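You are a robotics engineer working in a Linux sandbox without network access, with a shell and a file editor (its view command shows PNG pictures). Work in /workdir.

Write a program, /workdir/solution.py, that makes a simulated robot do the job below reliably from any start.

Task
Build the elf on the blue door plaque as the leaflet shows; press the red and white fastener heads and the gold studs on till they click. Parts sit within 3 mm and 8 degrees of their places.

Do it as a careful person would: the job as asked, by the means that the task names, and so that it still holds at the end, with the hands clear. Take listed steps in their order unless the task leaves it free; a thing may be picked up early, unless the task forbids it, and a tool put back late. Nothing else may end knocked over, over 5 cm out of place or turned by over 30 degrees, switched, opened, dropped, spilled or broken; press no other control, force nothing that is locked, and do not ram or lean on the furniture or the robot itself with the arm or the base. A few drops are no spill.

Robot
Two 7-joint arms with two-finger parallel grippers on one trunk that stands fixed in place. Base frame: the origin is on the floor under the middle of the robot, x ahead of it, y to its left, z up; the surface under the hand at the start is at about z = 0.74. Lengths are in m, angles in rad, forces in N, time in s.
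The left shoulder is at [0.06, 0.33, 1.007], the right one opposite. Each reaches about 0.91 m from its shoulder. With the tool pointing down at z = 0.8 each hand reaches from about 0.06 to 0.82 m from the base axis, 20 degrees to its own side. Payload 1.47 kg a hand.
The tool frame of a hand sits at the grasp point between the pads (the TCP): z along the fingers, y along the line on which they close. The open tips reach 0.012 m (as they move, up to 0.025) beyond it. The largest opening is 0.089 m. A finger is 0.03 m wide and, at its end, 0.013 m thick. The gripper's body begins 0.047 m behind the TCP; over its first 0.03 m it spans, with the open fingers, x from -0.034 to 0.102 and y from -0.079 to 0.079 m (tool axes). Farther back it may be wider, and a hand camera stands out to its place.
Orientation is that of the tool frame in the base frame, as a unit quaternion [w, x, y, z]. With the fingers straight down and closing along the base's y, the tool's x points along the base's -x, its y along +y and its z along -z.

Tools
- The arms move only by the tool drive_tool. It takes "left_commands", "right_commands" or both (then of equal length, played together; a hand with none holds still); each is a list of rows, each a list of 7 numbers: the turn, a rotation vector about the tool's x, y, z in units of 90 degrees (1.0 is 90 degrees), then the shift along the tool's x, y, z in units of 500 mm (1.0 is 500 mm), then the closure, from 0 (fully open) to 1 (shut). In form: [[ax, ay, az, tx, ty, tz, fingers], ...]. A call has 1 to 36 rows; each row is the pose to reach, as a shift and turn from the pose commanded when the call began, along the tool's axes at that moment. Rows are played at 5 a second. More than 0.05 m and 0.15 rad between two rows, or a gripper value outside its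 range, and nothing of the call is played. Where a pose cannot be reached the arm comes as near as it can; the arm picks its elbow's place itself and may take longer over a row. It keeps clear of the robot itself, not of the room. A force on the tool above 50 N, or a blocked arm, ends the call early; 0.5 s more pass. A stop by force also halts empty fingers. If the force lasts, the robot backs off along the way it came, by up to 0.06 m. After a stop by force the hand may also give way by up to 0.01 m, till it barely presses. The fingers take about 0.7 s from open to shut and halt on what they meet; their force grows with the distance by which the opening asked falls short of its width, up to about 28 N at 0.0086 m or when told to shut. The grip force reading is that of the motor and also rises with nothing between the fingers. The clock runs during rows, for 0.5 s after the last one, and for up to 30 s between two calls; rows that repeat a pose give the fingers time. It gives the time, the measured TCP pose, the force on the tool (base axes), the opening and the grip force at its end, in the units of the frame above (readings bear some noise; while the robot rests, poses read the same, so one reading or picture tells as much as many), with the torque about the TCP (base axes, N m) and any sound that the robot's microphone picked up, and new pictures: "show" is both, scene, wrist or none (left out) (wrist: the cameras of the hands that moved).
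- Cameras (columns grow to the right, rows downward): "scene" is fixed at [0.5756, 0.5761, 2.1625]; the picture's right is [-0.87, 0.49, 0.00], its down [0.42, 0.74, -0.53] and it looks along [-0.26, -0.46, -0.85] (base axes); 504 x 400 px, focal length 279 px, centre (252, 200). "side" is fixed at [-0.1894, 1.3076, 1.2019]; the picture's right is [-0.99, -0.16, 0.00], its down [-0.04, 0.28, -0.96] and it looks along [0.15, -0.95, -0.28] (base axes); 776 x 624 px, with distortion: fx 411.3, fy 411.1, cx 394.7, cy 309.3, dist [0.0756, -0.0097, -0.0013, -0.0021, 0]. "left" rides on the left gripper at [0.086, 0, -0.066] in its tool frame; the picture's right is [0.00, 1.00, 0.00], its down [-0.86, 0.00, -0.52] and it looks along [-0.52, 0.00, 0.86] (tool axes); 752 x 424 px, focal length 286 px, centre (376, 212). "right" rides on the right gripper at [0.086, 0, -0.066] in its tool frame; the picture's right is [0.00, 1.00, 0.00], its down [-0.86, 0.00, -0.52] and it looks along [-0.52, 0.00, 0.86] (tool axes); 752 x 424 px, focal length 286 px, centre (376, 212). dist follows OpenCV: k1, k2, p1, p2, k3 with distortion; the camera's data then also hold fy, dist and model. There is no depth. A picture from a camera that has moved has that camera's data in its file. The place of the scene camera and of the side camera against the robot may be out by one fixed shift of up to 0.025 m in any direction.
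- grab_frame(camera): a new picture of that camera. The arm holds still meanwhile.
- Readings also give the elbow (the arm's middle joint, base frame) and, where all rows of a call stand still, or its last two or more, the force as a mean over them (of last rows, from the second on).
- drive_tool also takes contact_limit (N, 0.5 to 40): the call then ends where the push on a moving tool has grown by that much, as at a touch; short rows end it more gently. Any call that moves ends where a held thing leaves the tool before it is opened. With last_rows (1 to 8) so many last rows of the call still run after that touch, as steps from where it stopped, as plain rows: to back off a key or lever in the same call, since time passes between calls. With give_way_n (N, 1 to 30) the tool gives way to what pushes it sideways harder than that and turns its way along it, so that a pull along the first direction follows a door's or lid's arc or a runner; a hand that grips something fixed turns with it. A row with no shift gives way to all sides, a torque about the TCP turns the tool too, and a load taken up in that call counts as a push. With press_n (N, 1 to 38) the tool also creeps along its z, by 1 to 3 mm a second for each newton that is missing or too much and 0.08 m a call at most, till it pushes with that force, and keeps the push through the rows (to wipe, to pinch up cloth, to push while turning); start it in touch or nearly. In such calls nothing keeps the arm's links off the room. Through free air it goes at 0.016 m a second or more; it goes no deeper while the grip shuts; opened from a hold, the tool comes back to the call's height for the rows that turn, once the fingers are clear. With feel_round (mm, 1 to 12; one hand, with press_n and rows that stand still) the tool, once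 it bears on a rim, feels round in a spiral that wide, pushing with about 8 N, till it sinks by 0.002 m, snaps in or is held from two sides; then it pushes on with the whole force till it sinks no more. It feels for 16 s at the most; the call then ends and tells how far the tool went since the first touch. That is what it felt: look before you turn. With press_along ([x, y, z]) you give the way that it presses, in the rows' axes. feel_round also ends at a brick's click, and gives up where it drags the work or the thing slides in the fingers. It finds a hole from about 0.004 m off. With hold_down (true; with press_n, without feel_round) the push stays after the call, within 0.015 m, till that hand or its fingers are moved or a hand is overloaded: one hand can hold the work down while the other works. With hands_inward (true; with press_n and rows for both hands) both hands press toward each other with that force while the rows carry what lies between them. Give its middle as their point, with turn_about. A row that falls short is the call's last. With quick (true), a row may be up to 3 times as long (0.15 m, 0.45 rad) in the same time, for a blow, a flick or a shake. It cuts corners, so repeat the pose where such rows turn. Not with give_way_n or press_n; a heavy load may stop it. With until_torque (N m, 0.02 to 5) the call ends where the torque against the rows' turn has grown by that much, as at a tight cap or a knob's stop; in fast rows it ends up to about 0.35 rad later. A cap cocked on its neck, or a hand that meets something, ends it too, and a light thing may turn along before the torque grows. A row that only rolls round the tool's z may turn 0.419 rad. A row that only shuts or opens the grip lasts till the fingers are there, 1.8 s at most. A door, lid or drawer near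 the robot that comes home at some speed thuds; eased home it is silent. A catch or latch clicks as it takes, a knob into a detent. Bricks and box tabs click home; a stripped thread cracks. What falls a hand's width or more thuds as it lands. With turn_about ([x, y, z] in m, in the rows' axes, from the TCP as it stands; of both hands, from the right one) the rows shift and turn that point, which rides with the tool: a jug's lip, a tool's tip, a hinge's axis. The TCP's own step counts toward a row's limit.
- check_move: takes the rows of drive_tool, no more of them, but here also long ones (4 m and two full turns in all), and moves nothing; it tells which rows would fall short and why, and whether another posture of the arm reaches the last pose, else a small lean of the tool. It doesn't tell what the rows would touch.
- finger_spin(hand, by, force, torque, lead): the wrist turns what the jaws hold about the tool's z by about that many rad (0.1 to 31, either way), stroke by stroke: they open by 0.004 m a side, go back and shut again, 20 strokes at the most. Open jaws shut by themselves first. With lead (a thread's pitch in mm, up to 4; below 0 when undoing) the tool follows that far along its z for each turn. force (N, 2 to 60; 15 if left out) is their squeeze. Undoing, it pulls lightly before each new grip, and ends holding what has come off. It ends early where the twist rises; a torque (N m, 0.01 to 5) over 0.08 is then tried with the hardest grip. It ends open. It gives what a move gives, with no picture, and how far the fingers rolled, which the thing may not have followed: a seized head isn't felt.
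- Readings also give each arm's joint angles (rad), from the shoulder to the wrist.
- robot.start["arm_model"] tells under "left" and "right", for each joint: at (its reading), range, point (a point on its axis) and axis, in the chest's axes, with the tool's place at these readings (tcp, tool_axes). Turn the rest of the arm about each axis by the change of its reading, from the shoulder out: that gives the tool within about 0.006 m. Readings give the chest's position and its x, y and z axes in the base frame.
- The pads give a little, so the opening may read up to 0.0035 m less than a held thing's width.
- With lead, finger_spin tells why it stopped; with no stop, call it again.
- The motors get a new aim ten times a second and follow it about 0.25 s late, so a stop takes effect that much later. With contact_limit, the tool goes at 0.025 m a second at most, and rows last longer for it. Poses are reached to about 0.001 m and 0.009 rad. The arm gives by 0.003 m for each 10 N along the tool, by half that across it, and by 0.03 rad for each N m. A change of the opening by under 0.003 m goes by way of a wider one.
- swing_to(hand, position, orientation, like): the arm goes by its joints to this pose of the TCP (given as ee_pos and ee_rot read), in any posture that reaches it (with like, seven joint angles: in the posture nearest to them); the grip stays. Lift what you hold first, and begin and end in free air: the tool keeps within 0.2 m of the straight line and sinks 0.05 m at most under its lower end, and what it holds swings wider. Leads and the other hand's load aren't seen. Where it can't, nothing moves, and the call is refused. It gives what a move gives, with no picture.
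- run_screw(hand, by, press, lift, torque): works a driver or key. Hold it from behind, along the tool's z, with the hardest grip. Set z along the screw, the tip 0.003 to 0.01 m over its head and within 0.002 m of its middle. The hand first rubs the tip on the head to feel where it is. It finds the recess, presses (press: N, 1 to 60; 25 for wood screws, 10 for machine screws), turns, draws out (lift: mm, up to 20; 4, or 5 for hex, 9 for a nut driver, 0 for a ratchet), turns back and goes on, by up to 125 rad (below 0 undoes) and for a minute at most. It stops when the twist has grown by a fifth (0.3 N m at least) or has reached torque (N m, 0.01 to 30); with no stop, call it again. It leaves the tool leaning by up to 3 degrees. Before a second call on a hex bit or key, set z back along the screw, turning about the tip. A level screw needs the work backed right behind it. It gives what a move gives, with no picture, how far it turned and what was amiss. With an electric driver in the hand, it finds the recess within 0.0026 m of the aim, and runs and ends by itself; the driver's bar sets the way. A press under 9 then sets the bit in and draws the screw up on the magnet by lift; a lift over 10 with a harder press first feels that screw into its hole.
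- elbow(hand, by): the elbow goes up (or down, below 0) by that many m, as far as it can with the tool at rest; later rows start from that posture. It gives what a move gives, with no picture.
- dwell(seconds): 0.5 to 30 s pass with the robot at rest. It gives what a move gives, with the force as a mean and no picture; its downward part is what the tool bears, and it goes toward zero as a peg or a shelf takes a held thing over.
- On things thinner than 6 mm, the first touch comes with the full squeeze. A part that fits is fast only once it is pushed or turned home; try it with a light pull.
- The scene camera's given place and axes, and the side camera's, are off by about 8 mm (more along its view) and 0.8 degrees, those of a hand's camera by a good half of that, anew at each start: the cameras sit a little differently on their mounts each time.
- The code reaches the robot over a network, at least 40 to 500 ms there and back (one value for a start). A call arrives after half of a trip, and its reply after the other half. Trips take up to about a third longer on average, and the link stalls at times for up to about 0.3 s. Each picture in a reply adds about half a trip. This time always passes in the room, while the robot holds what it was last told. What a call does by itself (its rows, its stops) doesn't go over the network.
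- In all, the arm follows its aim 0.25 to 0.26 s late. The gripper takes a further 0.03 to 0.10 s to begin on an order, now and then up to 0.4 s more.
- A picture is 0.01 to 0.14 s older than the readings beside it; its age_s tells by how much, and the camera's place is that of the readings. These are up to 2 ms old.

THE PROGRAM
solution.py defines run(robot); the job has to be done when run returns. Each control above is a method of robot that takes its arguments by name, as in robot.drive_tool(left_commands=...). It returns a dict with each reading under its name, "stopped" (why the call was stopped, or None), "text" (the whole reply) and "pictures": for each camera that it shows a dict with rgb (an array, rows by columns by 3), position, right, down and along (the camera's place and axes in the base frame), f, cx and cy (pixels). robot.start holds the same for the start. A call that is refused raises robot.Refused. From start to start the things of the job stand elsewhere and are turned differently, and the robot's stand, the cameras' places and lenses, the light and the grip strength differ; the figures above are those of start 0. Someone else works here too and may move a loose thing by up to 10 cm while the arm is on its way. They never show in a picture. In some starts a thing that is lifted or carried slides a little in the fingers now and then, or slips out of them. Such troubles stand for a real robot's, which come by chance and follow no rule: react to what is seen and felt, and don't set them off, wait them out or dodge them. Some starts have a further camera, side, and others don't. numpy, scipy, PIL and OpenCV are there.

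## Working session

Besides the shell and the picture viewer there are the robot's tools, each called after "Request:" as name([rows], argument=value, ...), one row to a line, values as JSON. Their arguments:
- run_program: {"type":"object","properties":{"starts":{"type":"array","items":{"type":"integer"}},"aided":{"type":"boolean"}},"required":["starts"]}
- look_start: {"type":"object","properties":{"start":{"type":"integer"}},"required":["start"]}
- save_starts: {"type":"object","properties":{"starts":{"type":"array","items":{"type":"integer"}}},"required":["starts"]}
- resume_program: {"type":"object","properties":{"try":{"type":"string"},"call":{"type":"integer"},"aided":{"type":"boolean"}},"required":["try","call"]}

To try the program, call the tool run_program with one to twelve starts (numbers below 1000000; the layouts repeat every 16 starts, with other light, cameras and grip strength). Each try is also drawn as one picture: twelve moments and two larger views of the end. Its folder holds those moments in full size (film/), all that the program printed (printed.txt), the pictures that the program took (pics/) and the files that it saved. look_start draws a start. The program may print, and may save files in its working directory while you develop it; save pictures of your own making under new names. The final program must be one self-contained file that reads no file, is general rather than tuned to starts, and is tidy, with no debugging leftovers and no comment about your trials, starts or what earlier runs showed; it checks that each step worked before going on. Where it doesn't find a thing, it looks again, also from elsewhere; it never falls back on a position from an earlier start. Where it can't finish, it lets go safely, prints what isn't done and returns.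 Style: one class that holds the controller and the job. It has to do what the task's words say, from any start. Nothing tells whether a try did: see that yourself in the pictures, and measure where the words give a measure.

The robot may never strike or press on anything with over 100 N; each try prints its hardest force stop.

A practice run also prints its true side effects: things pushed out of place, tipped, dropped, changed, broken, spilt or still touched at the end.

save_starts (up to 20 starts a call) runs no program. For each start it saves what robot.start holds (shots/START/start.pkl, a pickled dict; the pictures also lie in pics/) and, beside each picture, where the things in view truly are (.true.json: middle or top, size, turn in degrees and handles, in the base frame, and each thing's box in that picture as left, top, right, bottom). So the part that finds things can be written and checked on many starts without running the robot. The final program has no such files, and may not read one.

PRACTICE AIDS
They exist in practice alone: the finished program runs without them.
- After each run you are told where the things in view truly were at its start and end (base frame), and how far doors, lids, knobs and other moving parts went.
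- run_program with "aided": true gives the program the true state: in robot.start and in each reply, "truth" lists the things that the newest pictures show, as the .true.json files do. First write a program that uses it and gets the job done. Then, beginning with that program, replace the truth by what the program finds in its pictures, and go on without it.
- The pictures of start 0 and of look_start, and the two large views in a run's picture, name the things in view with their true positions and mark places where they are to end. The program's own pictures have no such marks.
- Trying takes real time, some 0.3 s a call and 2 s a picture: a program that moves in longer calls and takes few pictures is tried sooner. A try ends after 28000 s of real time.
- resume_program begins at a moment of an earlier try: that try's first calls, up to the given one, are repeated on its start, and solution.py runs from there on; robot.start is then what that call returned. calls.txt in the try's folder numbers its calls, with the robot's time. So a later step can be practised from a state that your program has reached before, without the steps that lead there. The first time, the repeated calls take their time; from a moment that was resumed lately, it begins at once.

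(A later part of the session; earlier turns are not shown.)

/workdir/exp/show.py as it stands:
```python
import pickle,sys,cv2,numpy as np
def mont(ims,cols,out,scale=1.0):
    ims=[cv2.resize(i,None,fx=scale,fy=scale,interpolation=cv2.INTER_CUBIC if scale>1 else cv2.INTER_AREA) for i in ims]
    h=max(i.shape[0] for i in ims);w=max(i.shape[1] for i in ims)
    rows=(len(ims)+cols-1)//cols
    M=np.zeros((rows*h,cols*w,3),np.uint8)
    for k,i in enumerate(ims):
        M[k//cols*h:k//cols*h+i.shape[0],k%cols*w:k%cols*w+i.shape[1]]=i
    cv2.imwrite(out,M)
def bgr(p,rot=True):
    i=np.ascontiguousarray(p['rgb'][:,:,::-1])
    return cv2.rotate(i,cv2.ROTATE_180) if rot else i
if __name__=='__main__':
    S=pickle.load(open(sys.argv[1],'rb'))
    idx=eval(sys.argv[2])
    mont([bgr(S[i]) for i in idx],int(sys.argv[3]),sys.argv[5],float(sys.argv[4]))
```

```bash
cd /workdir && cat src/20_arm.py src/25_plan.py
```

```text
# ---------------------------------------------------------------- the arms

def outward(hand, places):
    """The yaw that has the camera on the side away from the shoulder; the wrist's last joint is centred there."""
    places = np.asarray(places)
    return np.arctan2(places[..., 1] - SIDE[hand] * SHOULDER[1], places[..., 0] - SHOULDER[0]) + np.pi


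def unwound_angles(hand, tool):
    """Yaw, tilt and roll, with the yaw inside the range of the wrist's last joint."""
    angles, middle = tool_angles(tool), outward(hand, tool[:3, 3])
    angles[0] = middle + wrap(angles[0] - middle)
    return angles


def path(hand, stations, step):
    """Poses in short steps through the stations, the first left out."""
    poses = []
    for start, end in zip(stations, stations[1:]):
        angles, turn = unwound_angles(hand, start), unwound_angles(hand, end) - unwound_angles(hand, start)
        shift = end[:3, 3] - start[:3, 3]
        count = int(np.ceil(max(np.linalg.norm(shift) / step, np.linalg.norm(turn) / 0.13) - 1e-6))
        poses += [pose(tool_turn(*(angles + share * turn)), start[:3, 3] + share * shift)
                  for share in np.arange(1, count + 1) / max(count, 1)]
    return poses or [stations[-1]]


def row_for(start, target, closure):
    six = as_six(inv(start) @ target)
    return [*(six[3:] / (np.pi / 2)).tolist(), *(six[:3] / 0.5).tolist(), closure]


def arm_shape(hand, tools):
    """How the arm stands at these tool poses with its elbow up: shoulder to wrist, the wrist's bend and its twist."""
    along = tools[..., :3, 2]
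    flange = tools[..., :3, 3] - 0.247 * along - SHOULDER * (1, SIDE[hand], 1)
    forearm = unit(flange)
    for _ in range(3):
        across = unit(forearm - along * (forearm * along).sum(-1, keepdims=True))
        wrist = flange - 0.076 * across
        span = np.linalg.norm(wrist, axis=-1)
        droop = np.arccos(np.clip((0.3512 ** 2 + span ** 2 - 0.2977 ** 2) / (2 * 0.3512 * span), -1, 1))
        slope = (np.arcsin(wrist[..., 2] / span) - droop - 12.75 * DEG)[..., None]
        level = unit(wrist[..., :2])
        forearm = np.concatenate([level * np.cos(slope), np.sin(slope)], -1)
    above = np.concatenate([-level * np.sin(slope), np.cos(slope)], -1)
    bend = np.arccos((forearm * along).sum(-1))
    # A tool that points above the forearm's line gets there only by way of the straight wrist.
    bend = np.where(-(along * above).sum(-1) < -0.5 * np.sin(bend), -bend, bend)
    twist = np.arctan2((across * tools[..., :3, 1]).sum(-1), (across * tools[..., :3, 0]).sum(-1))
    return Record(span=span, bend=bend, twist=twist, bearing=np.arctan2(level[..., 1], level[..., 0]))


def strain(hand, tools):
    """0 for a pose that the arm takes with ease, rising to 1 at its limits."""
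    arm = arm_shape(hand, tools)
    yaw = wrap(np.arctan2(-tools[..., 0, 1], tools[..., 1, 1]) - outward(hand, tools[..., :3, 3]))
    return np.max([(arm.span - 0.60) / (REACH - 0.60), (0.24 - arm.span) / 0.04, (0.9 - arm.bend) / 0.62,
                   (np.maximum(abs(arm.twist), abs(yaw)) - 2.0) / 0.7, (-SIDE[hand] * arm.bearing - 0.6) / 0.45,
                   np.zeros_like(yaw)], 0)


def clear_of_table(tool, load=None):
    """The pose raised as far as needed for the fingers and their load to pass over all that lies on the table."""
    lowest = apply(tool, [(x, y, 0.025) for x, y in box((0, 0), (PAD_HALF, 0.02))])[:, 2].min()
    if load:
        lowest = min(lowest, apply(tool @ load.pose, load.shape.bottom)[:, 2].min())
    return raised(tool, max(CLEAR_Z - lowest, 0))


def route(hand, start, end, load, leaflet):
    """Poses through free air, bowed toward the shoulder where the straight way is out of reach or meets the leaflet."""
    direct = path(hand, (start, end), 0.045)
    halfway = direct[(len(direct) - 1) // 2]
    inward = np.r_[heading(outward(hand, halfway[:3, 3])), 0]
    ways = []
    for pull in (0, 0.04, 0.08, 0.14, 0.2) if len(direct) > 2 else (0,):
        stations = (start, moved(halfway, pull * inward), end) if pull else (start, end)
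        tools = np.array([clear_of_table(tool, load) for tool in path(hand, stations, 0.04)])
        trouble = 10 * max(strain(hand, tools).max() - max(strain(hand, np.array([start, end])).max(), 0.85), 0)
        if leaflet is not None:
            points = np.array([apply(tool, GRIPPER_SKIN) for tool in tools])
            trouble += 500 * max((leaflet_height(leaflet, points) + 0.01 - points[..., 2]).max(), 0)
        ways.append((trouble + 3 * pull, list(tools)))
    return min(ways, key=lambda way: way[0])[1]


def parking(hand):
    place = PARKING * (1, SIDE[hand], 1)
    return pose(tool_turn(outward(hand, place), 0), place)


def nearer_hand(place):
    return "left" if place[1] > 0 else "right"


def aim_camera(target, distance, yaw, tilt, off=0.0):
    """The tool pose whose camera sees a point from this distance, by the angle off toward the fingers."""
    turn = tool_turn(yaw, tilt)
    sight = np.array([-np.sin(CAMERA_SLANT - off), 0, np.cos(CAMERA_SLANT - off)])
    return pose(turn, np.asarray(target) - turn @ (CAMERA_PLACE + distance * sight))


def camera_pose(hand, target, distance, turn, tilt, off=0.0):
    """The easy pose from which the camera sees a point nearly as wished; turn counts from the outward yaw."""
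    options = [(turn + more, lean) for more in np.arange(-2, 2.1, 0.2) for lean in np.arange(-20, 56, 3) * DEG]
    aimed = np.array([aim_camera(target, distance, outward(hand, target) + yaw, lean, off) for yaw, lean in options])
    tools = np.array([clear_of_table(tool) for tool in aimed])
    costs = [0.25 * abs(yaw - turn) + 1.2 * abs(lean - tilt) for yaw, lean in options] + 10 * (tools - aimed)[:, 2, 3]
    load = strain(hand, tools)
    return tools[np.argmin(costs + 0.6 * load ** 2 + 10 * (load > 0.9))]


def fit_mount(sightings, level=None):
    """The camera's offset on its mount and the plaque's pose that explain all sightings, and their scatter in px."""
    rough = sightings[0][1].pose
    start = flat_pose(*rough[:3, 3], yaw_of(rough))

    def residuals(values):
        plaque = start @ nudge(values[6:])
        errors = [(project(Record(camera=view.given @ nudge(values), f=view.f, centre=view.centre),
                           apply(plaque, seen.points)) - seen.pixels).ravel() for view, seen in sightings]
        touch = [] if level is None else [(plaque[2, 3] - level) / (0.1 * MM)]
        return np.concatenate(errors + [values[:6] / 0.01, touch])

    fit = least_squares(residuals, np.zeros(12), x_scale=MM, loss="soft_l1", f_scale=1.0)
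    return nudge(fit.x), start @ nudge(fit.x[6:]), np.sqrt(np.mean(fit.fun ** 2))


# ---------------------------------------------------------------- the leaflet's steps

def peg_tip(name, side):
    return np.array(PEGS[name]) * (side, 1, 1) * MM


def make_steps():
    """The seats on the plaque, grouped by the leaflet's steps. slide is how far a thing goes down its pegs."""
    drawings = {drawing.name: drawing for drawing in DRAWINGS}
    sides = ((1, "right"), (-1, "left"))

    def link(kind, upper, lower, side, word):
        start, end = peg_tip(upper, side), peg_tip(lower, side)
        place = flat_pose(*(start + end)[:2] / 2, THICK, np.arctan2(end[1] - start[1], end[0] - start[0]))
        return Record(name=f"{word} {kind}", shape=drawings[kind], pose=place, slide=start[2], done=False)

    def cover(name, drawing, floor=THICK, tip=peg_tip("hip", 1)[2]):
        return Record(name=name, shape=drawing, pose=flat_pose(*drawing.origin, floor + THICK, 0), slide=tip - floor,
                      done=False)

    def cap(colour, peg, side, word):
        place = pose(None, peg_tip(peg, side) + (0, 0, CAP_HEIGHT / 2 - CAP_SOCKET))
        return Record(name=f"{CAPS[colour].name} at the {word} {peg}", shape=CAPS[colour], pose=place, slide=CAP_SOCKET,
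                      done=False)

    return [[link(*joints, *side) for joints in (("thigh", "hip", "knee"), ("sleeve", "shoulder", "elbow"))
             for side in sides],
            [cover("tunic", drawings["tunic"])],
            [cover(f"{word} {kind}", drawings[kind + (" (mirrored)" if side < 0 else "")])
             for kind in ("boot", "hand") for side, word in sides],
            [cap(*joint, *side) for joint in (("red", "shoulder"), ("red", "hip"), ("white", "elbow"), ("white", "knee"),
                                              ("gold", "ankle")) for side in sides],
            [cover("head", drawings["head"], HEAD_SPACER[2] * MM, EYE_PEGS[0][2] * MM)]]


def make_fittings():
    """Points that cover the tops of the plaque's pegs and spacers."""
    tips = [peg_tip(name, side) for name in PEGS for side in (-1, 1)] + list(np.array(EYE_PEGS) * MM)
    middle, half, height = (np.array(value) * MM for value in HEAD_SPACER)
    return np.vstack([face(circle(tip[:2], PEG_RADIUS), tip[2]) for tip in tips] + [face(box(middle, half), height)]
                     + [face(circle(peg_tip(name, side)[:2], radius * MM), THICK)
                        for name, radius in SPACERS.items() for side in (-1, 1)])


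FITTINGS = make_fittings()


# ---------------------------------------------------------------- grips

def bundle(grips):
    """Grips as arrays: the tool's pose, the width, how far the pads overlap the thing's side, and a cost."""
    tools, widths, overlaps, costs = map(np.array, zip(*grips))
    return Record(tools=tools, widths=widths, overlaps=overlaps, costs=costs)


def part_grips(drawing):
    """Tool poses in a flat part's frame where the pads meet opposite edges of it, or of its knob, squarely."""
    top = drawing.knob.height if drawing.knob else 0.0
    depths = (top - 3.5 * MM, top - 5 * MM) if drawing.knob else (4.4 * MM, 3.0 * MM)
    outline = along_outline(drawing.knob.outline if drawing.knob else drawing.outline, 0.2 * MM)
    grips = []
    for yaw in np.arange(0, 360, 10) * DEG:
        # along points to the camera's side of the tool, across is the line on which the fingers close.
        along, across = -heading(yaw), heading(yaw + np.pi / 2)
        places = np.arange((outline @ along).min(), (outline @ along).max(), MM)
        slices = abs(outline @ along - places[:, None]) < 0.6 * MM
        high, low = (side * np.where(slices, side * outline @ across, -1).max(1) for side in (1, -1))
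        slant = np.maximum(*(abs(np.gradient(cv2.blur(edge, (1, 3))[:, 0], MM)) for edge in (high, low)))
        square = (slant < 0.22) & (high - low < FULL_OPENING - 4 * FINGER_GAP) & (high - low > 8 * MM)
        for tilt, depth in product(np.array((-20, 0, 15, 30, 45)) * DEG, depths):
            # The pad's stretch beside its lowest corner that lies lower than the part's top.
            slope = max(np.tan(abs(tilt)), 1e-3)
            ends = np.array([-depth * slope, min(depth / slope, 2 * PAD_HALF * np.cos(tilt))]) * (-1 if tilt < 0 else 1)
            firm = ends * (1 - 2 * MM / depth) if tilt else ends + (3 * MM, -3 * MM)
            for corner in np.arange(places[0] - 0.03, places[-1] + 0.03, (6 if tilt == 0 else 2) * MM):
                touched, held = ((places >= corner + min(span)) & (places <= corner + max(span)) for span in (ends, firm))
                if not (held & square).any():
                    continue
                far, near = high[touched].max(), low[touched].min()
                contacts = places[held & square & (high - low > far - near - 0.4 * MM)]
                if not len(contacts):
                    continue
                turn = tool_turn(yaw, tilt)
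                tip = np.r_[corner * along + (far + near) / 2 * across, top - depth]
                tool = pose(turn, tip - turn @ (PAD_HALF * (1 if tilt < 0 else -1), 0, tip_depth(far - near)))
                lever = abs(contacts - (drawing.middle if drawing.knob else np.zeros(2)) @ along).min()
                aside = abs(contacts.mean() - corner - firm.mean()) / np.ptp(firm)
                grips.append((tool, far - near, depth, lever / 0.03 + 0.6 * (depth != depths[0]) + aside
                              + 0.8 * abs(tilt - 10 * DEG) + 2 * slant[np.isin(places, contacts)].min()))
    return bundle(grips)


def cap_grips():
    """Tool poses in a cap's frame where the pads hold its straight side, from above, beside or below."""
    side = np.c_[np.zeros(14), np.zeros(14), np.linspace(-5.25, 1.25, 14) * MM]
    tip, grips = tip_depth(2 * CAP_RADIUS), []
    for tilt, aside, depth in product(np.arange(-180, 180, 10) * DEG, np.array((-11, -9, -7, -4, 0, 4, 7, 9, 11)) * MM,
                                      np.arange(-1, 10) * MM):
        turn = tool_turn(0, tilt)
        tool = pose(turn, -turn @ (aside, 0, tip - depth))
        # The pads must reach past the cap's axis to both sides, or they would squeeze it out.
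        points = apply(inv(tool), side + np.array([-2 * MM, 2 * MM])[:, None, None] * (1, 0, 0))
        overlap = 0.5 * MM * ((abs(points[..., 0]) < PAD_HALF) & (points[..., 2] < tip)).all(0).sum()
        if overlap >= 2.5 * MM:
            grips.append((tool, 2 * CAP_RADIUS, overlap, 0.4 * max(5.5 * MM - overlap, 0) / MM + abs(aside) / 0.05
                          + 0.4 * abs(np.sin(tilt - 5 * DEG))))
    return bundle(grips)


def grips_of(shape):
    shape.grips = shape.grips or (part_grips(shape) if shape.flat else cap_grips())
    return shape.grips


def alike(shape, at):
    """The poses in which a thing looks just as it does at this one."""
    count = 24 if not shape.flat else 2 if shape.symmetric else 1
    return [at @ flat_pose(0, 0, 0, 2 * np.pi * turn / count) for turn in range(count)]


# ---------------------------------------------------------------- room for the hand

# Points on a finger, as its x, its distance out from the pad and its distance back from the tip.
FINGER_CORNERS = np.array([(x, y, 0) for x in (-15, 15) for y in (1, 16.5)]) * MM
FINGER_SKIN = np.array([(x, y, 0) for x in range(-15, 16, 3) for y in (1, 5, 9, 13, 16.5)]
                       + [(x, y + 0.35 * back * (y > 9), back) for x in (-15, 15) for y in (2, 9, 16.5)
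                          for back in (3, 7, 12, 18, 25, 32)]
                       + [(x, 16.5 + 0.35 * back, back) for x in (-9, -3, 3, 9) for back in (7, 14, 22)]) * MM
GRIPPER_SKIN = np.array([(x, y, z) for y in np.linspace(-79, 79, 9)
                         for x, z in ((-34, -47), (0, -47), (34, -47), (68, -47), (102, -47), (-34, -77))]
                        + [(118, y, -80) for y in (-25, 0, 25)]
                        + [(*rim, z) for rim in circle((0, 0), 55, 8) for z in (-130, -200)]) * MM


def make_relief(grid, ground, plaque, leaflet, things):
    """How high the table and all on it stand, also widened by several margins."""
    ground = ground.copy()
    fill(ground, cells(grid, apply(plaque, box((0, 0), PLAQUE_HALF))), PLAQUE_Z)
    heights = np.maximum(ground, leaflet_height(leaflet, grid.xy), dtype=np.float32)
    points = np.vstack([apply(plaque, FITTINGS)] + [apply(thing.pose, thing.shape.top) for thing in things])
    np.maximum.at(heights, cell_index(grid, points), points[:, 2])
    return Record(grid=grid, ground=ground, plaque=plaque, taken=cv2.dilate(np.uint8(heights > ground), disc(6)) > 0,
                  widened=[cv2.dilate(heights, kernel) for kernel in (disc(1), disc(2), disc(4), np.ones((25, 25)))])


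def finger_points(tools, widths, skin):
    local = np.stack(np.broadcast_arrays(skin[:, 0], widths[:, None] / 2 + skin[:, 1],
                                         tip_depth(widths)[:, None] - skin[:, 2]), -1)
    return np.concatenate([local, local * (1, -1, 1)], 1) @ tools[:, :3, :3].transpose(0, 2, 1) + tools[:, None, :3, 3]


def crowding(relief, tools, widths, skin):
    """How tight it is for the hand at these poses: 0 with room all round, infinite where it would collide."""
    points = finger_points(tools, widths, skin)
    index = cell_index(relief.grid, points)
    close, near, wide = ((heights[index] - points[..., 2]).max(1) / MM for heights in relief.widened[:3])
    cost = np.where(close > 0.8, np.inf, 2 * np.clip(close + 0.7, 0, None) + 2.5 * (near > 0.8) + 0.7 * (wide > 0.8))
    if skin is FINGER_SKIN:
        points = GRIPPER_SKIN @ tools[:, :3, :3].transpose(0, 2, 1) + tools[:, None, :3, 3]
        body = (relief.widened[3][cell_index(relief.grid, points)] - points[..., 2]).max(1) / MM
        cost += np.where(body > -4, np.inf, np.clip(body + 12, 0, None) / 8)
    return cost


def hold_costs(relief, grips, places):
    """For each hand and grip, the cost of holding a thing at the best of these places, and that place's number."""
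    best, which = np.full((2, len(grips.tools)), np.inf), np.zeros((2, len(grips.tools)), int)
    for number, place in enumerate(places):
        tools = place.pose @ grips.tools
        index = np.flatnonzero((tools[:, 2, 2] < -0.4) & (abs(tools[:, 2, 1]) < 0.55))
        for skin in (FINGER_CORNERS, FINGER_SKIN):
            cost = crowding(relief, tools[index], grips.widths[index], skin)
            index, cost = index[cost < np.inf], cost[cost < np.inf]
        if place.seat:
            # The camera tells the place of the thing in the hand less well the flatter it looks at it.
            cost += 4 * np.clip(0.7 + unit(tools[index, :3, :3] @ ((0, 0, 0.02) - CAMERA_PLACE))[:, 2], 0, None)
        loads = np.array([strain(hand, tools[index]) for hand in SIDE])
        cost = np.where(loads < 1, cost + 2 * loads ** 2 + place.cost, np.inf)
        which[:, index] = np.where(cost < best[:, index], number, which[:, index])
        best[:, index] = np.minimum(cost, best[:, index])
    return best, which


# ---------------------------------------------------------------- planning a move

REGRIP_COST = 3.0


def seat_places(plaque, seats):
    """Where a thing may be let go on these seats: a flat part may also be left to slide the last bit by itself."""
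    return [Record(pose=raised(plaque @ at, lift * MM), cost=0.35 * lift * seat.shape.flat, seat=seat, aim=at,
                   lift=lift * MM)
            for seat in seats for at in alike(seat.shape, seat.pose)
            for lift in ((0.5, 2.5, 5) if seat.shape.flat else (-0.3,))]


def free_places(relief, shape):
    """Some poses, well apart, in which a thing could be laid down on the plaque or next to it."""
    spots = ground_grid(relief.plaque[:3, 3], (0.13, 0.26), 0.015).xy.reshape(-1, 2)
    footprint = shape.top[::7, :2] - shape.middle if shape.flat else face(circle((0, 0), 0.024), 0)[::7, :2]
    places = []
    for yaw in np.arange(0, 180 if shape.flat and shape.symmetric else 360, 30) * DEG:
        turn = flat_pose(0, 0, 0, yaw)
        index = cell_index(relief.grid, spots[:, None] + apply(turn, footprint)[:, :2])
        levels = relief.ground[index]
        costs = np.ptp(levels, axis=1) / (4 * MM if shape.flat else 0.1 * MM) + (levels.max(1) < PLAQUE_Z - MM) * 3.0
        costs = np.where(relief.taken[index].any(1) | (costs > (4 if shape.flat else 1)), np.inf, costs)
        for _ in range(5):
            number = np.argmin(costs + np.linalg.norm(spots - (0.55, 0), axis=1))
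            if costs[number] < np.inf:
                at = moved(turn @ pose(None, (*-shape.middle, 0)), (*spots[number], levels[number].max()))
                places.append(Record(pose=at, cost=costs[number]))
                costs[np.linalg.norm(spots - spots[number], axis=1) < 0.07] = np.inf
    return places


def rests_for(relief, shape, flips):
    """Ways to lay a thing down for a new grip: each has the poses to let go in and those to take it up from."""
    def laid(place, slope, drop, cost):
        at = place.pose @ cap_pose((0, 0, 0), 0, slope * DEG)
        at = raised(at, place.pose[2, 3] - underside(shape, at) + drop * MM)
        return [Record(pose=at @ flat_pose(0, 0, 0, spin), cost=place.cost + cost, seat=None)
                for spin in ((0, np.pi) if not shape.flat or shape.symmetric else (0,))]

    rests = []
    for place in free_places(relief, shape):
        # A cap that is let go at a slant falls onto its base, or onto its side.
        standing = [(0, 0.3, 0)] + [(0, 2.0, 1)] * shape.flat + [(15, 0.5, 0.5), (15, 2.5, 1.2)] * flips
        lying = [(90, 0.5, 0), (105, 0.5, 0.3), (105, 2.5, 1.0)]
        for ways in [standing] + [lying] * flips:
            rests.append(Record(down=[way for values in ways for way in laid(place, *values)],
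                                up=laid(place, ways[0][0], 0, 0)))
    return rests


def plan_move(relief, thing, goals, failures, most=3):
    """The hand, grip and place for the next move of a thing toward one of the goals, with up to so many regrips."""
    grips = grips_of(thing.shape)
    sources = [Record(pose=at, cost=0.0, seat=None) for at in alike(thing.shape, thing.pose)]
    first, source = hold_costs(relief, grips, sources)
    tools = np.array([place.pose for place in sources])[source] @ grips.tools
    for failure in failures:
        first += 3 * ((np.linalg.norm(tools[..., :3, 3] - failure.tool[:3, 3], axis=-1) < 0.02)
                      & (abs(tools[..., :3, 1] @ failure.tool[:3, 1]) > 0.9))
    onward, which = hold_costs(relief, grips, goals)
    places = list(goals)
    if most and (first + grips.costs + onward).min() > REGRIP_COST + 2 and first.min() < np.inf:
        rests = rests_for(relief, thing.shape, not thing.shape.flat and bool(slope_of(thing.pose) > np.pi / 4))
        for rest in rests:
            rest.take, rest.lay = hold_costs(relief, grips, rest.up)[0], hold_costs(relief, grips, rest.down)
            rest.number = len(places)
            places += rest.down
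        for _ in range(most):
            for rest, value in [(rest, (rest.take + grips.costs + onward).min()) for rest in rests]:
                cost = rest.lay[0] + REGRIP_COST + value
                which, onward = np.where(cost < onward, rest.number + rest.lay[1], which), np.minimum(cost, onward)
    costs = first + grips.costs + onward
    hand, grip = np.unravel_index(costs.argmin(), costs.shape)
    return Record(cost=costs.min(), hand=list(SIDE)[hand], grip=grips.tools[grip], width=grips.widths[grip],
                  overlap=grips.overlaps[grip], source=sources[source[hand, grip]].pose, place=places[which[hand, grip]])
```

```bash
cd /workdir && cat src/40_controller.py exp/dbg.py exp/lib.py; cat build.py
```

```text
# ---------------------------------------------------------------- the robot and its job

class ElfBuilder:
    """Drives both arms and builds the elf. A step that goes wrong raises RuntimeError and is then tried anew."""

    def __init__(self, robot):
        self.robot = robot
        self.reply = robot.start
        self.opening = {hand: FULL_OPENING for hand in SIDE}
        self.mount = {hand: np.eye(4) for hand in SIDE}
        self.shift = {hand: np.zeros(3) for hand in SIDE}
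        self.gain = {hand: np.ones(3, np.float32) for hand in SIDE}
        self.parked = set()
        self.plaque = self.leaflet = self.grid = self.ground = None
        self.steps = make_steps()
        self.loose = []
        self.load = None
        self.failures = []
        self.last_place = None
        self.searches = 0

    # ------------------------------------------------------------ moving

    def tool(self, hand):
        """The tool's measured pose, in the frame that both arms agree on."""
        w, x, y, z = self.reply[hand + "_ee_rot"]
        return pose(Rotation.from_quat((x, y, z, w)).as_matrix(), self.reply[hand + "_ee_pos"] + self.shift[hand])

    def width(self, hand):
        return self.reply[hand + "_gripper_width"]

    def force(self, hand):
        return np.array(self.reply[hand + "_force"])

    def drive(self, hand, poses, opening=None, **options):
        """Play these poses as rows. Tells whether the arm went all the way."""
        if opening is not None:
            self.opening[hand] = opening
        closure = float(np.clip(1 - self.opening[hand] / FULL_OPENING, 0, 1))
        start = self.tool(hand)
        for first in range(0, len(poses), 20):
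            batch = poses[first:first + 20]
            rows = [row_for(start, target, closure) for target in batch]
            self.reply = self.robot.drive_tool(**{hand + "_commands": rows}, **options)
            if self.reply["stopped"] or "out of reach" in self.reply["text"]:
                return False
            start = batch[-1]
        return True

    def move(self, hand, *targets, opening=None, step=0.045, rest=1, **options):
        poses = path(hand, (self.tool(hand),) + targets, step)
        return self.drive(hand, poses + poses[-1:] * rest, opening, **options)

    def ease(self, hand, *targets, step, **options):
        """A short move under force control, which also lands closer to its aim than a plain one."""
        return self.move(hand, *targets, step=step, **{"give_way_n": 15, **options})

    def set_opening(self, hand, opening):
        self.drive(hand, [self.tool(hand)] * 2, opening)

    def joints(self, hand):
        return np.array(self.reply[hand + "_joint angles"])

    def raise_elbow(self, hand):
        """Swing in place to the posture with the elbow up, from which no joint's end is near; False if it can't."""
        tool = self.tool(hand)
        self.move(hand, raised(tool, max(SWING_Z - tool[2, 3], 0)))
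        tool = self.tool(hand)
        arm, joints = arm_shape(hand, tool), self.joints(hand)
        like = np.array([-SIDE[hand] * arm.bearing, 0.2, 0, joints[3], 0, abs(arm.bend), SIDE[hand] * arm.twist])
        x, y, z, w = Rotation.from_matrix(tool[:3, :3]).as_quat()
        try:
            self.reply = self.robot.swing_to(hand=hand, position=(tool[:3, 3] - self.shift[hand]).tolist(),
                                             orientation=[w, x, y, z], like=like.tolist())
        except self.robot.Refused:
            return False
        return True

    def rise(self, hand):
        """Go straight up till the hand and its load are clear of all that lies on the table."""
        tool = self.tool(hand)
        clear = clear_of_table(tool, self.load_of(hand))
        if clear[2, 3] - tool[2, 3] > 2 * MM:
            self.move(hand, clear, step=0.015, rest=0)

    def head_for(self, hand, target, opening=None):
        """Set off through free air for a pose. Tells whether the arm got there."""
        self.check_load(hand)
        poses = route(hand, self.tool(hand), target, self.load_of(hand), self.leaflet)
        arrived = self.drive(hand, poses + poses[-1:] * 2, opening)
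        self.check_load(hand)
        if self.reply["stopped"]:
            raise RuntimeError(f"the {hand} arm was stopped on its way")
        return arrived

    def travel(self, hand, target, opening=None):
        """Go through free air to a pose, or to just above it if it is too low to be reached that way."""
        self.parked.discard(hand)
        self.rise(hand)
        for attempt in range(4):
            if self.head_for(hand, target, opening) and (attempt or (abs(self.joints(hand)) < EASY_JOINTS).all()):
                return
            if not self.raise_elbow(hand):
                self.head_for(hand, parking(hand))
                self.raise_elbow(hand)
        raise RuntimeError(f"the {hand} arm doesn't get to its place")

    def park(self, hand):
        if hand not in self.parked:
            self.travel(hand, parking(hand))
            self.parked.add(hand)

    # ------------------------------------------------------------ looking

    def view_from(self, hand, picture):
        axes = Rotation.from_matrix(np.stack([picture[name] for name in ("right", "down", "along")], 1)).as_matrix()
        given = pose(axes, picture["position"] + self.shift[hand])
        view = Record(hand=hand, rgb=picture["rgb"] * self.gain[hand], f=picture["f"], given=given,
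                      centre=np.array([picture["cx"], picture["cy"]]) - 0.5, camera=given @ self.mount[hand],
                      tool=self.tool(hand), opening=self.width(hand))
        view.free = free_mask(view)
        return view

    def look(self, hand):
        return self.view_from(hand, self.robot.grab_frame(camera=hand)["pictures"][hand])

    def look_from(self, hand, tool):
        self.park(OTHER[hand])
        self.travel(hand, tool, FULL_OPENING)
        return self.look(hand)

    def look_at(self, hand, target, distance, turn=0.0, tilt=CAMERA_SLANT):
        return self.look_from(hand, camera_pose(hand, target, distance, turn, tilt))

    def look_closely(self, hand, target, distance, turn=0.0):
        """Two pictures of a spot, from left and right of it."""
        tool = camera_pose(hand, target, distance, turn, 18 * DEG, 6 * DEG)
        return [self.look_from(hand, moved(tool, side * 0.05 * tool[:3, 1])) for side in (-1, 1)]

    def find_plaque(self, views=()):
        """The plaque's pose, from these pictures or else from new ones."""
        fresh = (self.look_at(hand, np.array([x, y, PLAQUE_Z]), 0.32) for x, y in PLAQUE_SEARCH for hand in SIDE)
        for view in chain(views, fresh):
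            seen = plaque_from_flakes(view)
            if seen:
                return flat_pose(*seen.pose[:2, 3], PLAQUE_Z, yaw_of(seen.pose))
        raise RuntimeError("the plaque isn't to be seen")

    def track_plaque(self, views):
        """Follow the plaque if these pictures show that it has been shifted."""
        for view in views:
            if seen := plaque_from_flakes(view, self.plaque) or plaque_from_flakes(view):
                corners = box((0, 0), PLAQUE_HALF)
                found = flat_pose(*seen.pose[:2, 3], PLAQUE_Z, yaw_of(seen.pose))
                if abs(apply(found, corners) - apply(self.plaque, corners)).max() > 4 * MM:
                    self.plaque = found
                return

    def calibrate(self, hand):
        """Find on the plaque how the hand's camera sits on its mount and renders colours, and the arm's offset."""
        views = [self.look_at(hand, self.plaque[:3, 3], distance, turn, tilt * DEG) for distance, turn, tilt in (
            (0.3, 0, 31), (0.25, -1.3, 10), (0.22, 0, 0), (0.25, 1.3, 10), (0.22, 0, 42))]
        plaque, scatter = self.plaque, np.inf
        for slack in (30 * MM, 6 * MM):
            sightings = [(view, seen) for view in views if (seen := plaque_from_flakes(view, plaque, slack))]
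            if len(sightings) < 4:
                break
            self.mount[hand], plaque, scatter = fit_mount(sightings)
            for view in views:
                view.camera = view.given @ self.mount[hand]
        if scatter > 0.6:
            raise RuntimeError(f"the {hand} camera's pictures of the plaque don't agree")
        if not self.shift[OTHER[hand]].any():
            self.plaque = flat_pose(*plaque[:2, 3], PLAQUE_Z, yaw_of(plaque))
        shift = self.plaque[:3, 3] - plaque[:3, 3]
        spots = apply(plaque, circle((0, -0.005), 0.012, 8))
        gain = np.float32(PLAQUE_BLUE / np.median([sample(view.rgb, project(view, spots)) for view in views], (0, 1)))
        self.shift[hand] += shift
        self.gain[hand] *= gain
        for view in views:
            view.rgb, view.camera = view.rgb * gain, moved(view.camera, shift)
        return views
import pickle, time, traceback
np.set_printoptions(precision=1,suppress=True,linewidth=200)
K6=np.array([1e3,1e3,1e3,57.3,57.3,57.3])
def extra(r): return [l for l in r['text'].split('\n') if l and not l.startswith(('t:','left_','right_','chest','truth','right joints','left joints','stops so far'))]
B=[None]
LOG=open('log.txt','w'); _print=print
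def log(*a): _print('[%d|%.0f]'%(len(B[0].shots),B[0].reply['t']),*a,flush=True,file=LOG)
def print(*a): log('>>>',*a); _print(str(a[0])[:80])
def light(t): return Record(name=t.shape.name,pose=t.pose,score=t.score)
def wrapf(name,after):
    f=globals()[name]
    def g(*a,**k):
        r=f(*a,**k); after(r,*a,**k); return r
    globals()[name]=g
def note(**k): B[0].notes.append(dict(n=len(B[0].shots),**k))
def d6(a,b): return as_six(inv(a)@b)*K6
def _lc(r,view,thing,at):
    now=refit([view],thing.shape,at,4*MM,.3*MM,.01,.1); note(what='last',name=thing.shape.name,pose=at,fit=r)
    log(' last %.2f'%now.score,(now.pose-at)[:3,3]*1e3,None if r is None else (r-at)[:3,3]*1e3)
wrapf('last_check',_lc)
def _ml(r,view,load):
    e=view.tool@load.pose; note(what='load',name=load.shape.name,pose=e,fit=r); m=(*load.shape.middle,0,1); log(' load %.2f'%refit([view],load.shape,r,1e-5,1e-5,1e-4,1e-4).score,(inv(view.tool)@(r-e)@m)[:3]*1e3,d6(e,r)[3:])
wrapf('measure_load',_ml)
wrapf('refine_plaque',lambda r,v,g: log(' plaque',None if r is g else d6(g,r)[[0,1,2,5]]))
def _sits(r,views,shape,seat):
    f=refit(views,shape,seat,4*MM,4*MM,.1,.1); note(what='sits',name=shape.name,pose=seat,fit=f.pose); log(' sits',shape.name,bool(r),'%.2f'%f.score,d6(seat,f.pose))
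wrapf('sits',_sits)
def _lo(f,views,thing,relief): note(what='cap',name=thing.shape.name,pose=thing.pose,fit=f.pose); log(' cap',thing.shape.kind,'%.2f'%f.score,place_of(f)*1e3,'%.0f'%(slope_of(f.pose)/DEG),[cap_colour(cap_tones(v,place_of(f))) for v in views])
wrapf('locate_cap',_lo)
class X(ElfBuilder):
    def __init__(s,r): super().__init__(r); s.shots=[]; s.notes=[]; s.tag=''; B[0]=s
    def look(s,h):
        r=s.robot.grab_frame(camera=h); v=s.view_from(h,r['pictures'][h]); w=Record(**vars(v)); w.tag=s.tag; w.gain=s.gain[h].copy(); w.shift=s.shift[h].copy(); w.rgb=None; w.free=None; w.truth=r.get('truth'); w.t=s.reply['t']; s.shots.append(w); return v
    def save(s): pickle.dump(s.shots,open('shots.pkl','wb')); pickle.dump(dict(mount=s.mount,shift=s.shift,gain=s.gain,plaque=s.plaque,leaflet=s.leaflet,notes=s.notes,ground=None if s.ground is None else np.uint8(np.round((s.ground-TABLE_Z)*1e3)),corner=s.grid and s.grid.corner),open('state.pkl','wb'))
    def say(s,h,tag='',T=None):
        e='' if T is None else 'err %s'%((s.tool(h)[:3,3]-T[:3,3])*1e3)
        log(tag,e,'w %.1f'%(s.width(h)*1e3),(s.reply['stopped'] or '')[:(17 if 'contact' in (s.reply['stopped'] or '') else 200)],[l[:150] for l in extra(s.reply) if l!=s.reply['stopped']][:3] or '')
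    def drive(s,h,poses,opening=None,**o):
        r=super().drive(h,poses,opening,**o)
        if not r or extra(s.reply) or 'give_way_n' in o and o['give_way_n']<10: s.say(h,'  drive %s'%list(o.values()),poses[-1])
        return r
    def raise_elbow(s,h): j=s.joints(h); r=super().raise_elbow(h); log('SWING',h,j,s.joints(h) if r else 'REFUSED',s.tool(h)[:3,3]*1e3); return r
    def survey(s):
        super().survey(); log('survey',as_six(s.plaque)*K6,' '.join('%s%.2f'%(t.shape.name[:3],t.score) for t in s.loose)); note(what='survey',loose=[light(t) for t in s.loose]); return True
    def inspect(s,h,t):
        s.tag='inspect'; r=super().inspect(h,t)
        if t.shape.flat: log('inspect',t.shape.name,'%.2f'%r.score,place_of(r)*1e3,'slope %.0f'%(slope_of(r.pose)/DEG))
        return r
    def plan(s,t,seats,most=3):
        t0=time.time(); m=super().plan(t,seats,most)
        if most: log('PLAN',t.shape.name,m.hand,'%.1f'%m.cost,'w %.1f ov %.1f'%(m.width*1e3,m.overlap*1e3),tool_angles(m.source@m.grip)/DEG,'->',m.place.seat.name.split(' at the ')[-1] if m.place.seat else 'rest %s %.0f'%(m.place.pose[:3,3]*1e3,slope_of(m.place.pose)/DEG),tool_angles(m.place.pose@m.grip)/DEG,'lift %.1f'%(m.place.lift*1e3) if m.place.seat and t.shape.flat else '')
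        return m
    def pick_up(s,t,m): s.tag='pick'; super().pick_up(t,m); log(' held w %.1f'%(s.width(m.hand)*1e3),(s.load.pose-inv(m.grip))[:3,3]*1e3)
    def put_on(s,p): s.tag='hover'; super().put_on(p)
    def track_plaque(s,v):
        p=s.plaque; super().track_plaque(v)
        if p is not s.plaque: log('PLAQUE MOVED',d6(p,s.plaque))
    def look_round(s,p,turn=0.): s.tag='round'; super().look_round(p,turn); log('round',p*1e3,' '.join('%s%.2f'%(t.shape.name[:3],t.score) for t in s.loose))
    def check_seats(s,x): s.tag='check'; super().check_seats(x)
def run(robot):
    b=X(robot)
    try: b.build()
    finally: b.save(); log('cpu %.0f'%time.process_time())
import glob,pickle,time
exec(''.join(open(f).read() for f in sorted(glob.glob('/workdir/src/*.py')) if int(f.split('/')[-1][:2])<40))
np.set_printoptions(precision=2,suppress=True,linewidth=200)
def oldview(p,he):
    M=np.stack([p['right'],p['down'],p['along']],1); U,_,Vt=np.linalg.svd(M)
    v=Record(rgb=p['rgb'].astype(np.float32),f=p['f'],centre=np.array([p['cx'],p['cy']])-.5,camera=pose(U@Vt,p['position'])@nudge(he),tool=pose(p['tcp'][1],p['tcp'][0]),opening=p.get('width',.089))
    v.free=free_mask(v); return v
def draw(v,fits=(),scale=1,box=None):
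    im=np.clip(v.rgb[...,::-1],0,255).astype(np.uint8).copy()
    for c in cv2.findContours((v.free>.5).astype(np.uint8),cv2.RETR_LIST,cv2.CHAIN_APPROX_NONE)[0]: cv2.polylines(im,[c],True,(0,255,255))
    im=cv2.resize(im,None,fx=scale,fy=scale,interpolation=cv2.INTER_CUBIC)
    for d,T in fits:
        e=edge_offsets(v,d,T,2)
        for u,ok in zip((project(v,apply(T,d.points))+.5)*scale-.5,e.found&(abs(e.offset)<.9)): cv2.circle(im,tuple(np.int32(np.clip(u,-1e4,1e4)+.5)),max(scale//2-1,0),(255,0,0) if ok else (255,0,255),-1)
    if box is not None:
        c=np.int32(np.clip(box[0],box[1],np.array(v.rgb.shape[1::-1])-box[1])*scale); r=box[1]*scale; im=im[c[1]-r:c[1]+r,c[0]-r:c[0]+r]
    return im
import sys; sys.path.insert(0,"/workdir/exp")
from show import mont
def load(n):
    d=sorted(glob.glob('/workdir/runs/01[012]_start%d'%n))[-1] if isinstance(n,int) else '/workdir/runs/'+n
    S=pickle.load(open(d+'/shots.pkl','rb')); mount,plaque=pickle.load(open(d+'/cal.pkl','rb'))
    for v in S: v.rgb=v.rgb.astype(np.float32); v.free=v.free.astype(np.float32); v.camera=v.given@mount[v.hand]
    try: T=pickle.load(open(d+'/truth.pkl','rb'))
    except Exception: T=None
    return S,plaque,T
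K6=np.array([1e3,1e3,1e3,57.3,57.3,57.3])
def loadn(n):
    S,P,T=load(n)
    if not hasattr(S[0],'gain'):
      for h in P:
        cs=[]
        for v in S:
            if v.tag=='cal' and v.hand==h:
                u=project(v,apply(P[h],np.array([(0,0),(0,-20),(15,-10),(-15,10),(0,20),(-20,-20)])*MM)); ok=sample(v.free,u)>.9
                if ok.any(): cs.append(np.median(sample(cv2.blur(v.rgb,(3,3)),u)[ok],0))
        g=np.float32((105,122,159))/np.median(cs,0)
        for v in S:
            if v.hand==h:
                v.rgb=v.rgb*np.float32(g); d=(P['left'][:3,3]+P['right'][:3,3])/2; d[2]=PLAQUE_Z; d=d-P[h][:3,3]; v.camera=moved(v.camera,d); v.tool=moved(v.tool,d)
      d=(P['left'][:3,3]+P['right'][:3,3])/2; P={h:flat_pose(d[0],d[1],PLAQUE_Z,yaw_of(P[h])) for h in P}
    return S,P,T
def u8(a): return np.ascontiguousarray(np.clip(a[...,::-1],0,255).astype(np.uint8))
def load2(n):
    d=sorted(glob.glob('/workdir/runs/*_start%d'%n))[-1] if isinstance(n,int) else '/workdir/runs/'+n
    S=pickle.load(open(d+'/shots.pkl','rb')); st=Record(**pickle.load(open(d+'/state.pkl','rb'))); st.dir=d
    class L:
        tags=[v.tag for v in S]; raw=S
        def __len__(s): return len(S)
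        def __getitem__(s,i):
            v=Record(**vars(S[i])); h=v.hand; v.rgb=v.rgb*st.gain[h]; dl=st.shift[h]-v.shift; v.camera=moved(v.given@st.mount[h],dl); v.tool=moved(v.tool,dl); v.free=free_mask(v); return v
        def of(s,*tags): return [s[i] for i,t in enumerate(s.tags) if t in tags]
    return L(),st
def load3(name):
    d=sorted(glob.glob('/workdir/runs/*_start%d'%name))[-1] if isinstance(name,int) else '/workdir/runs/'+name
    S=pickle.load(open(d+'/shots.pkl','rb')); st=Record(**pickle.load(open(d+'/state.pkl','rb'))); st.dir=d
    F=sorted((f for f in glob.glob(d+'/pics/*.png') if '/000_' not in f),key=lambda f:int(f.split('/')[-1].split('_')[0])); assert len(F)==len(S),(len(F),len(S))
    class L:
        tags=[v.tag for v in S]; raw=S
        def __len__(s): return len(S)
        def __getitem__(s,i):
            v=Record(**vars(S[i])); h=v.hand; v.rgb=cv2.imread(F[i])[...,::-1]*st.gain[h]; dl=st.shift[h]-v.shift; v.camera=moved(v.given@st.mount[h],dl); v.tool=moved(v.tool,dl); v.free=free_mask(v); return v
    return L(),st
SH={s.name:s for s in DRAWINGS+list(CAPS.values())}
"""python3 build.py [experiment.py] -> solution.py"""
import sys,glob
s=''.join(open(f).read() for f in sorted(glob.glob('/workdir/src/*.py')))
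for f in sys.argv[1:]: s+='\n\n'+open(f).read()
open('/workdir/solution.py','w').write(s); compile(s,'s','exec'); print(len(s.split('\n')),'lines')
```

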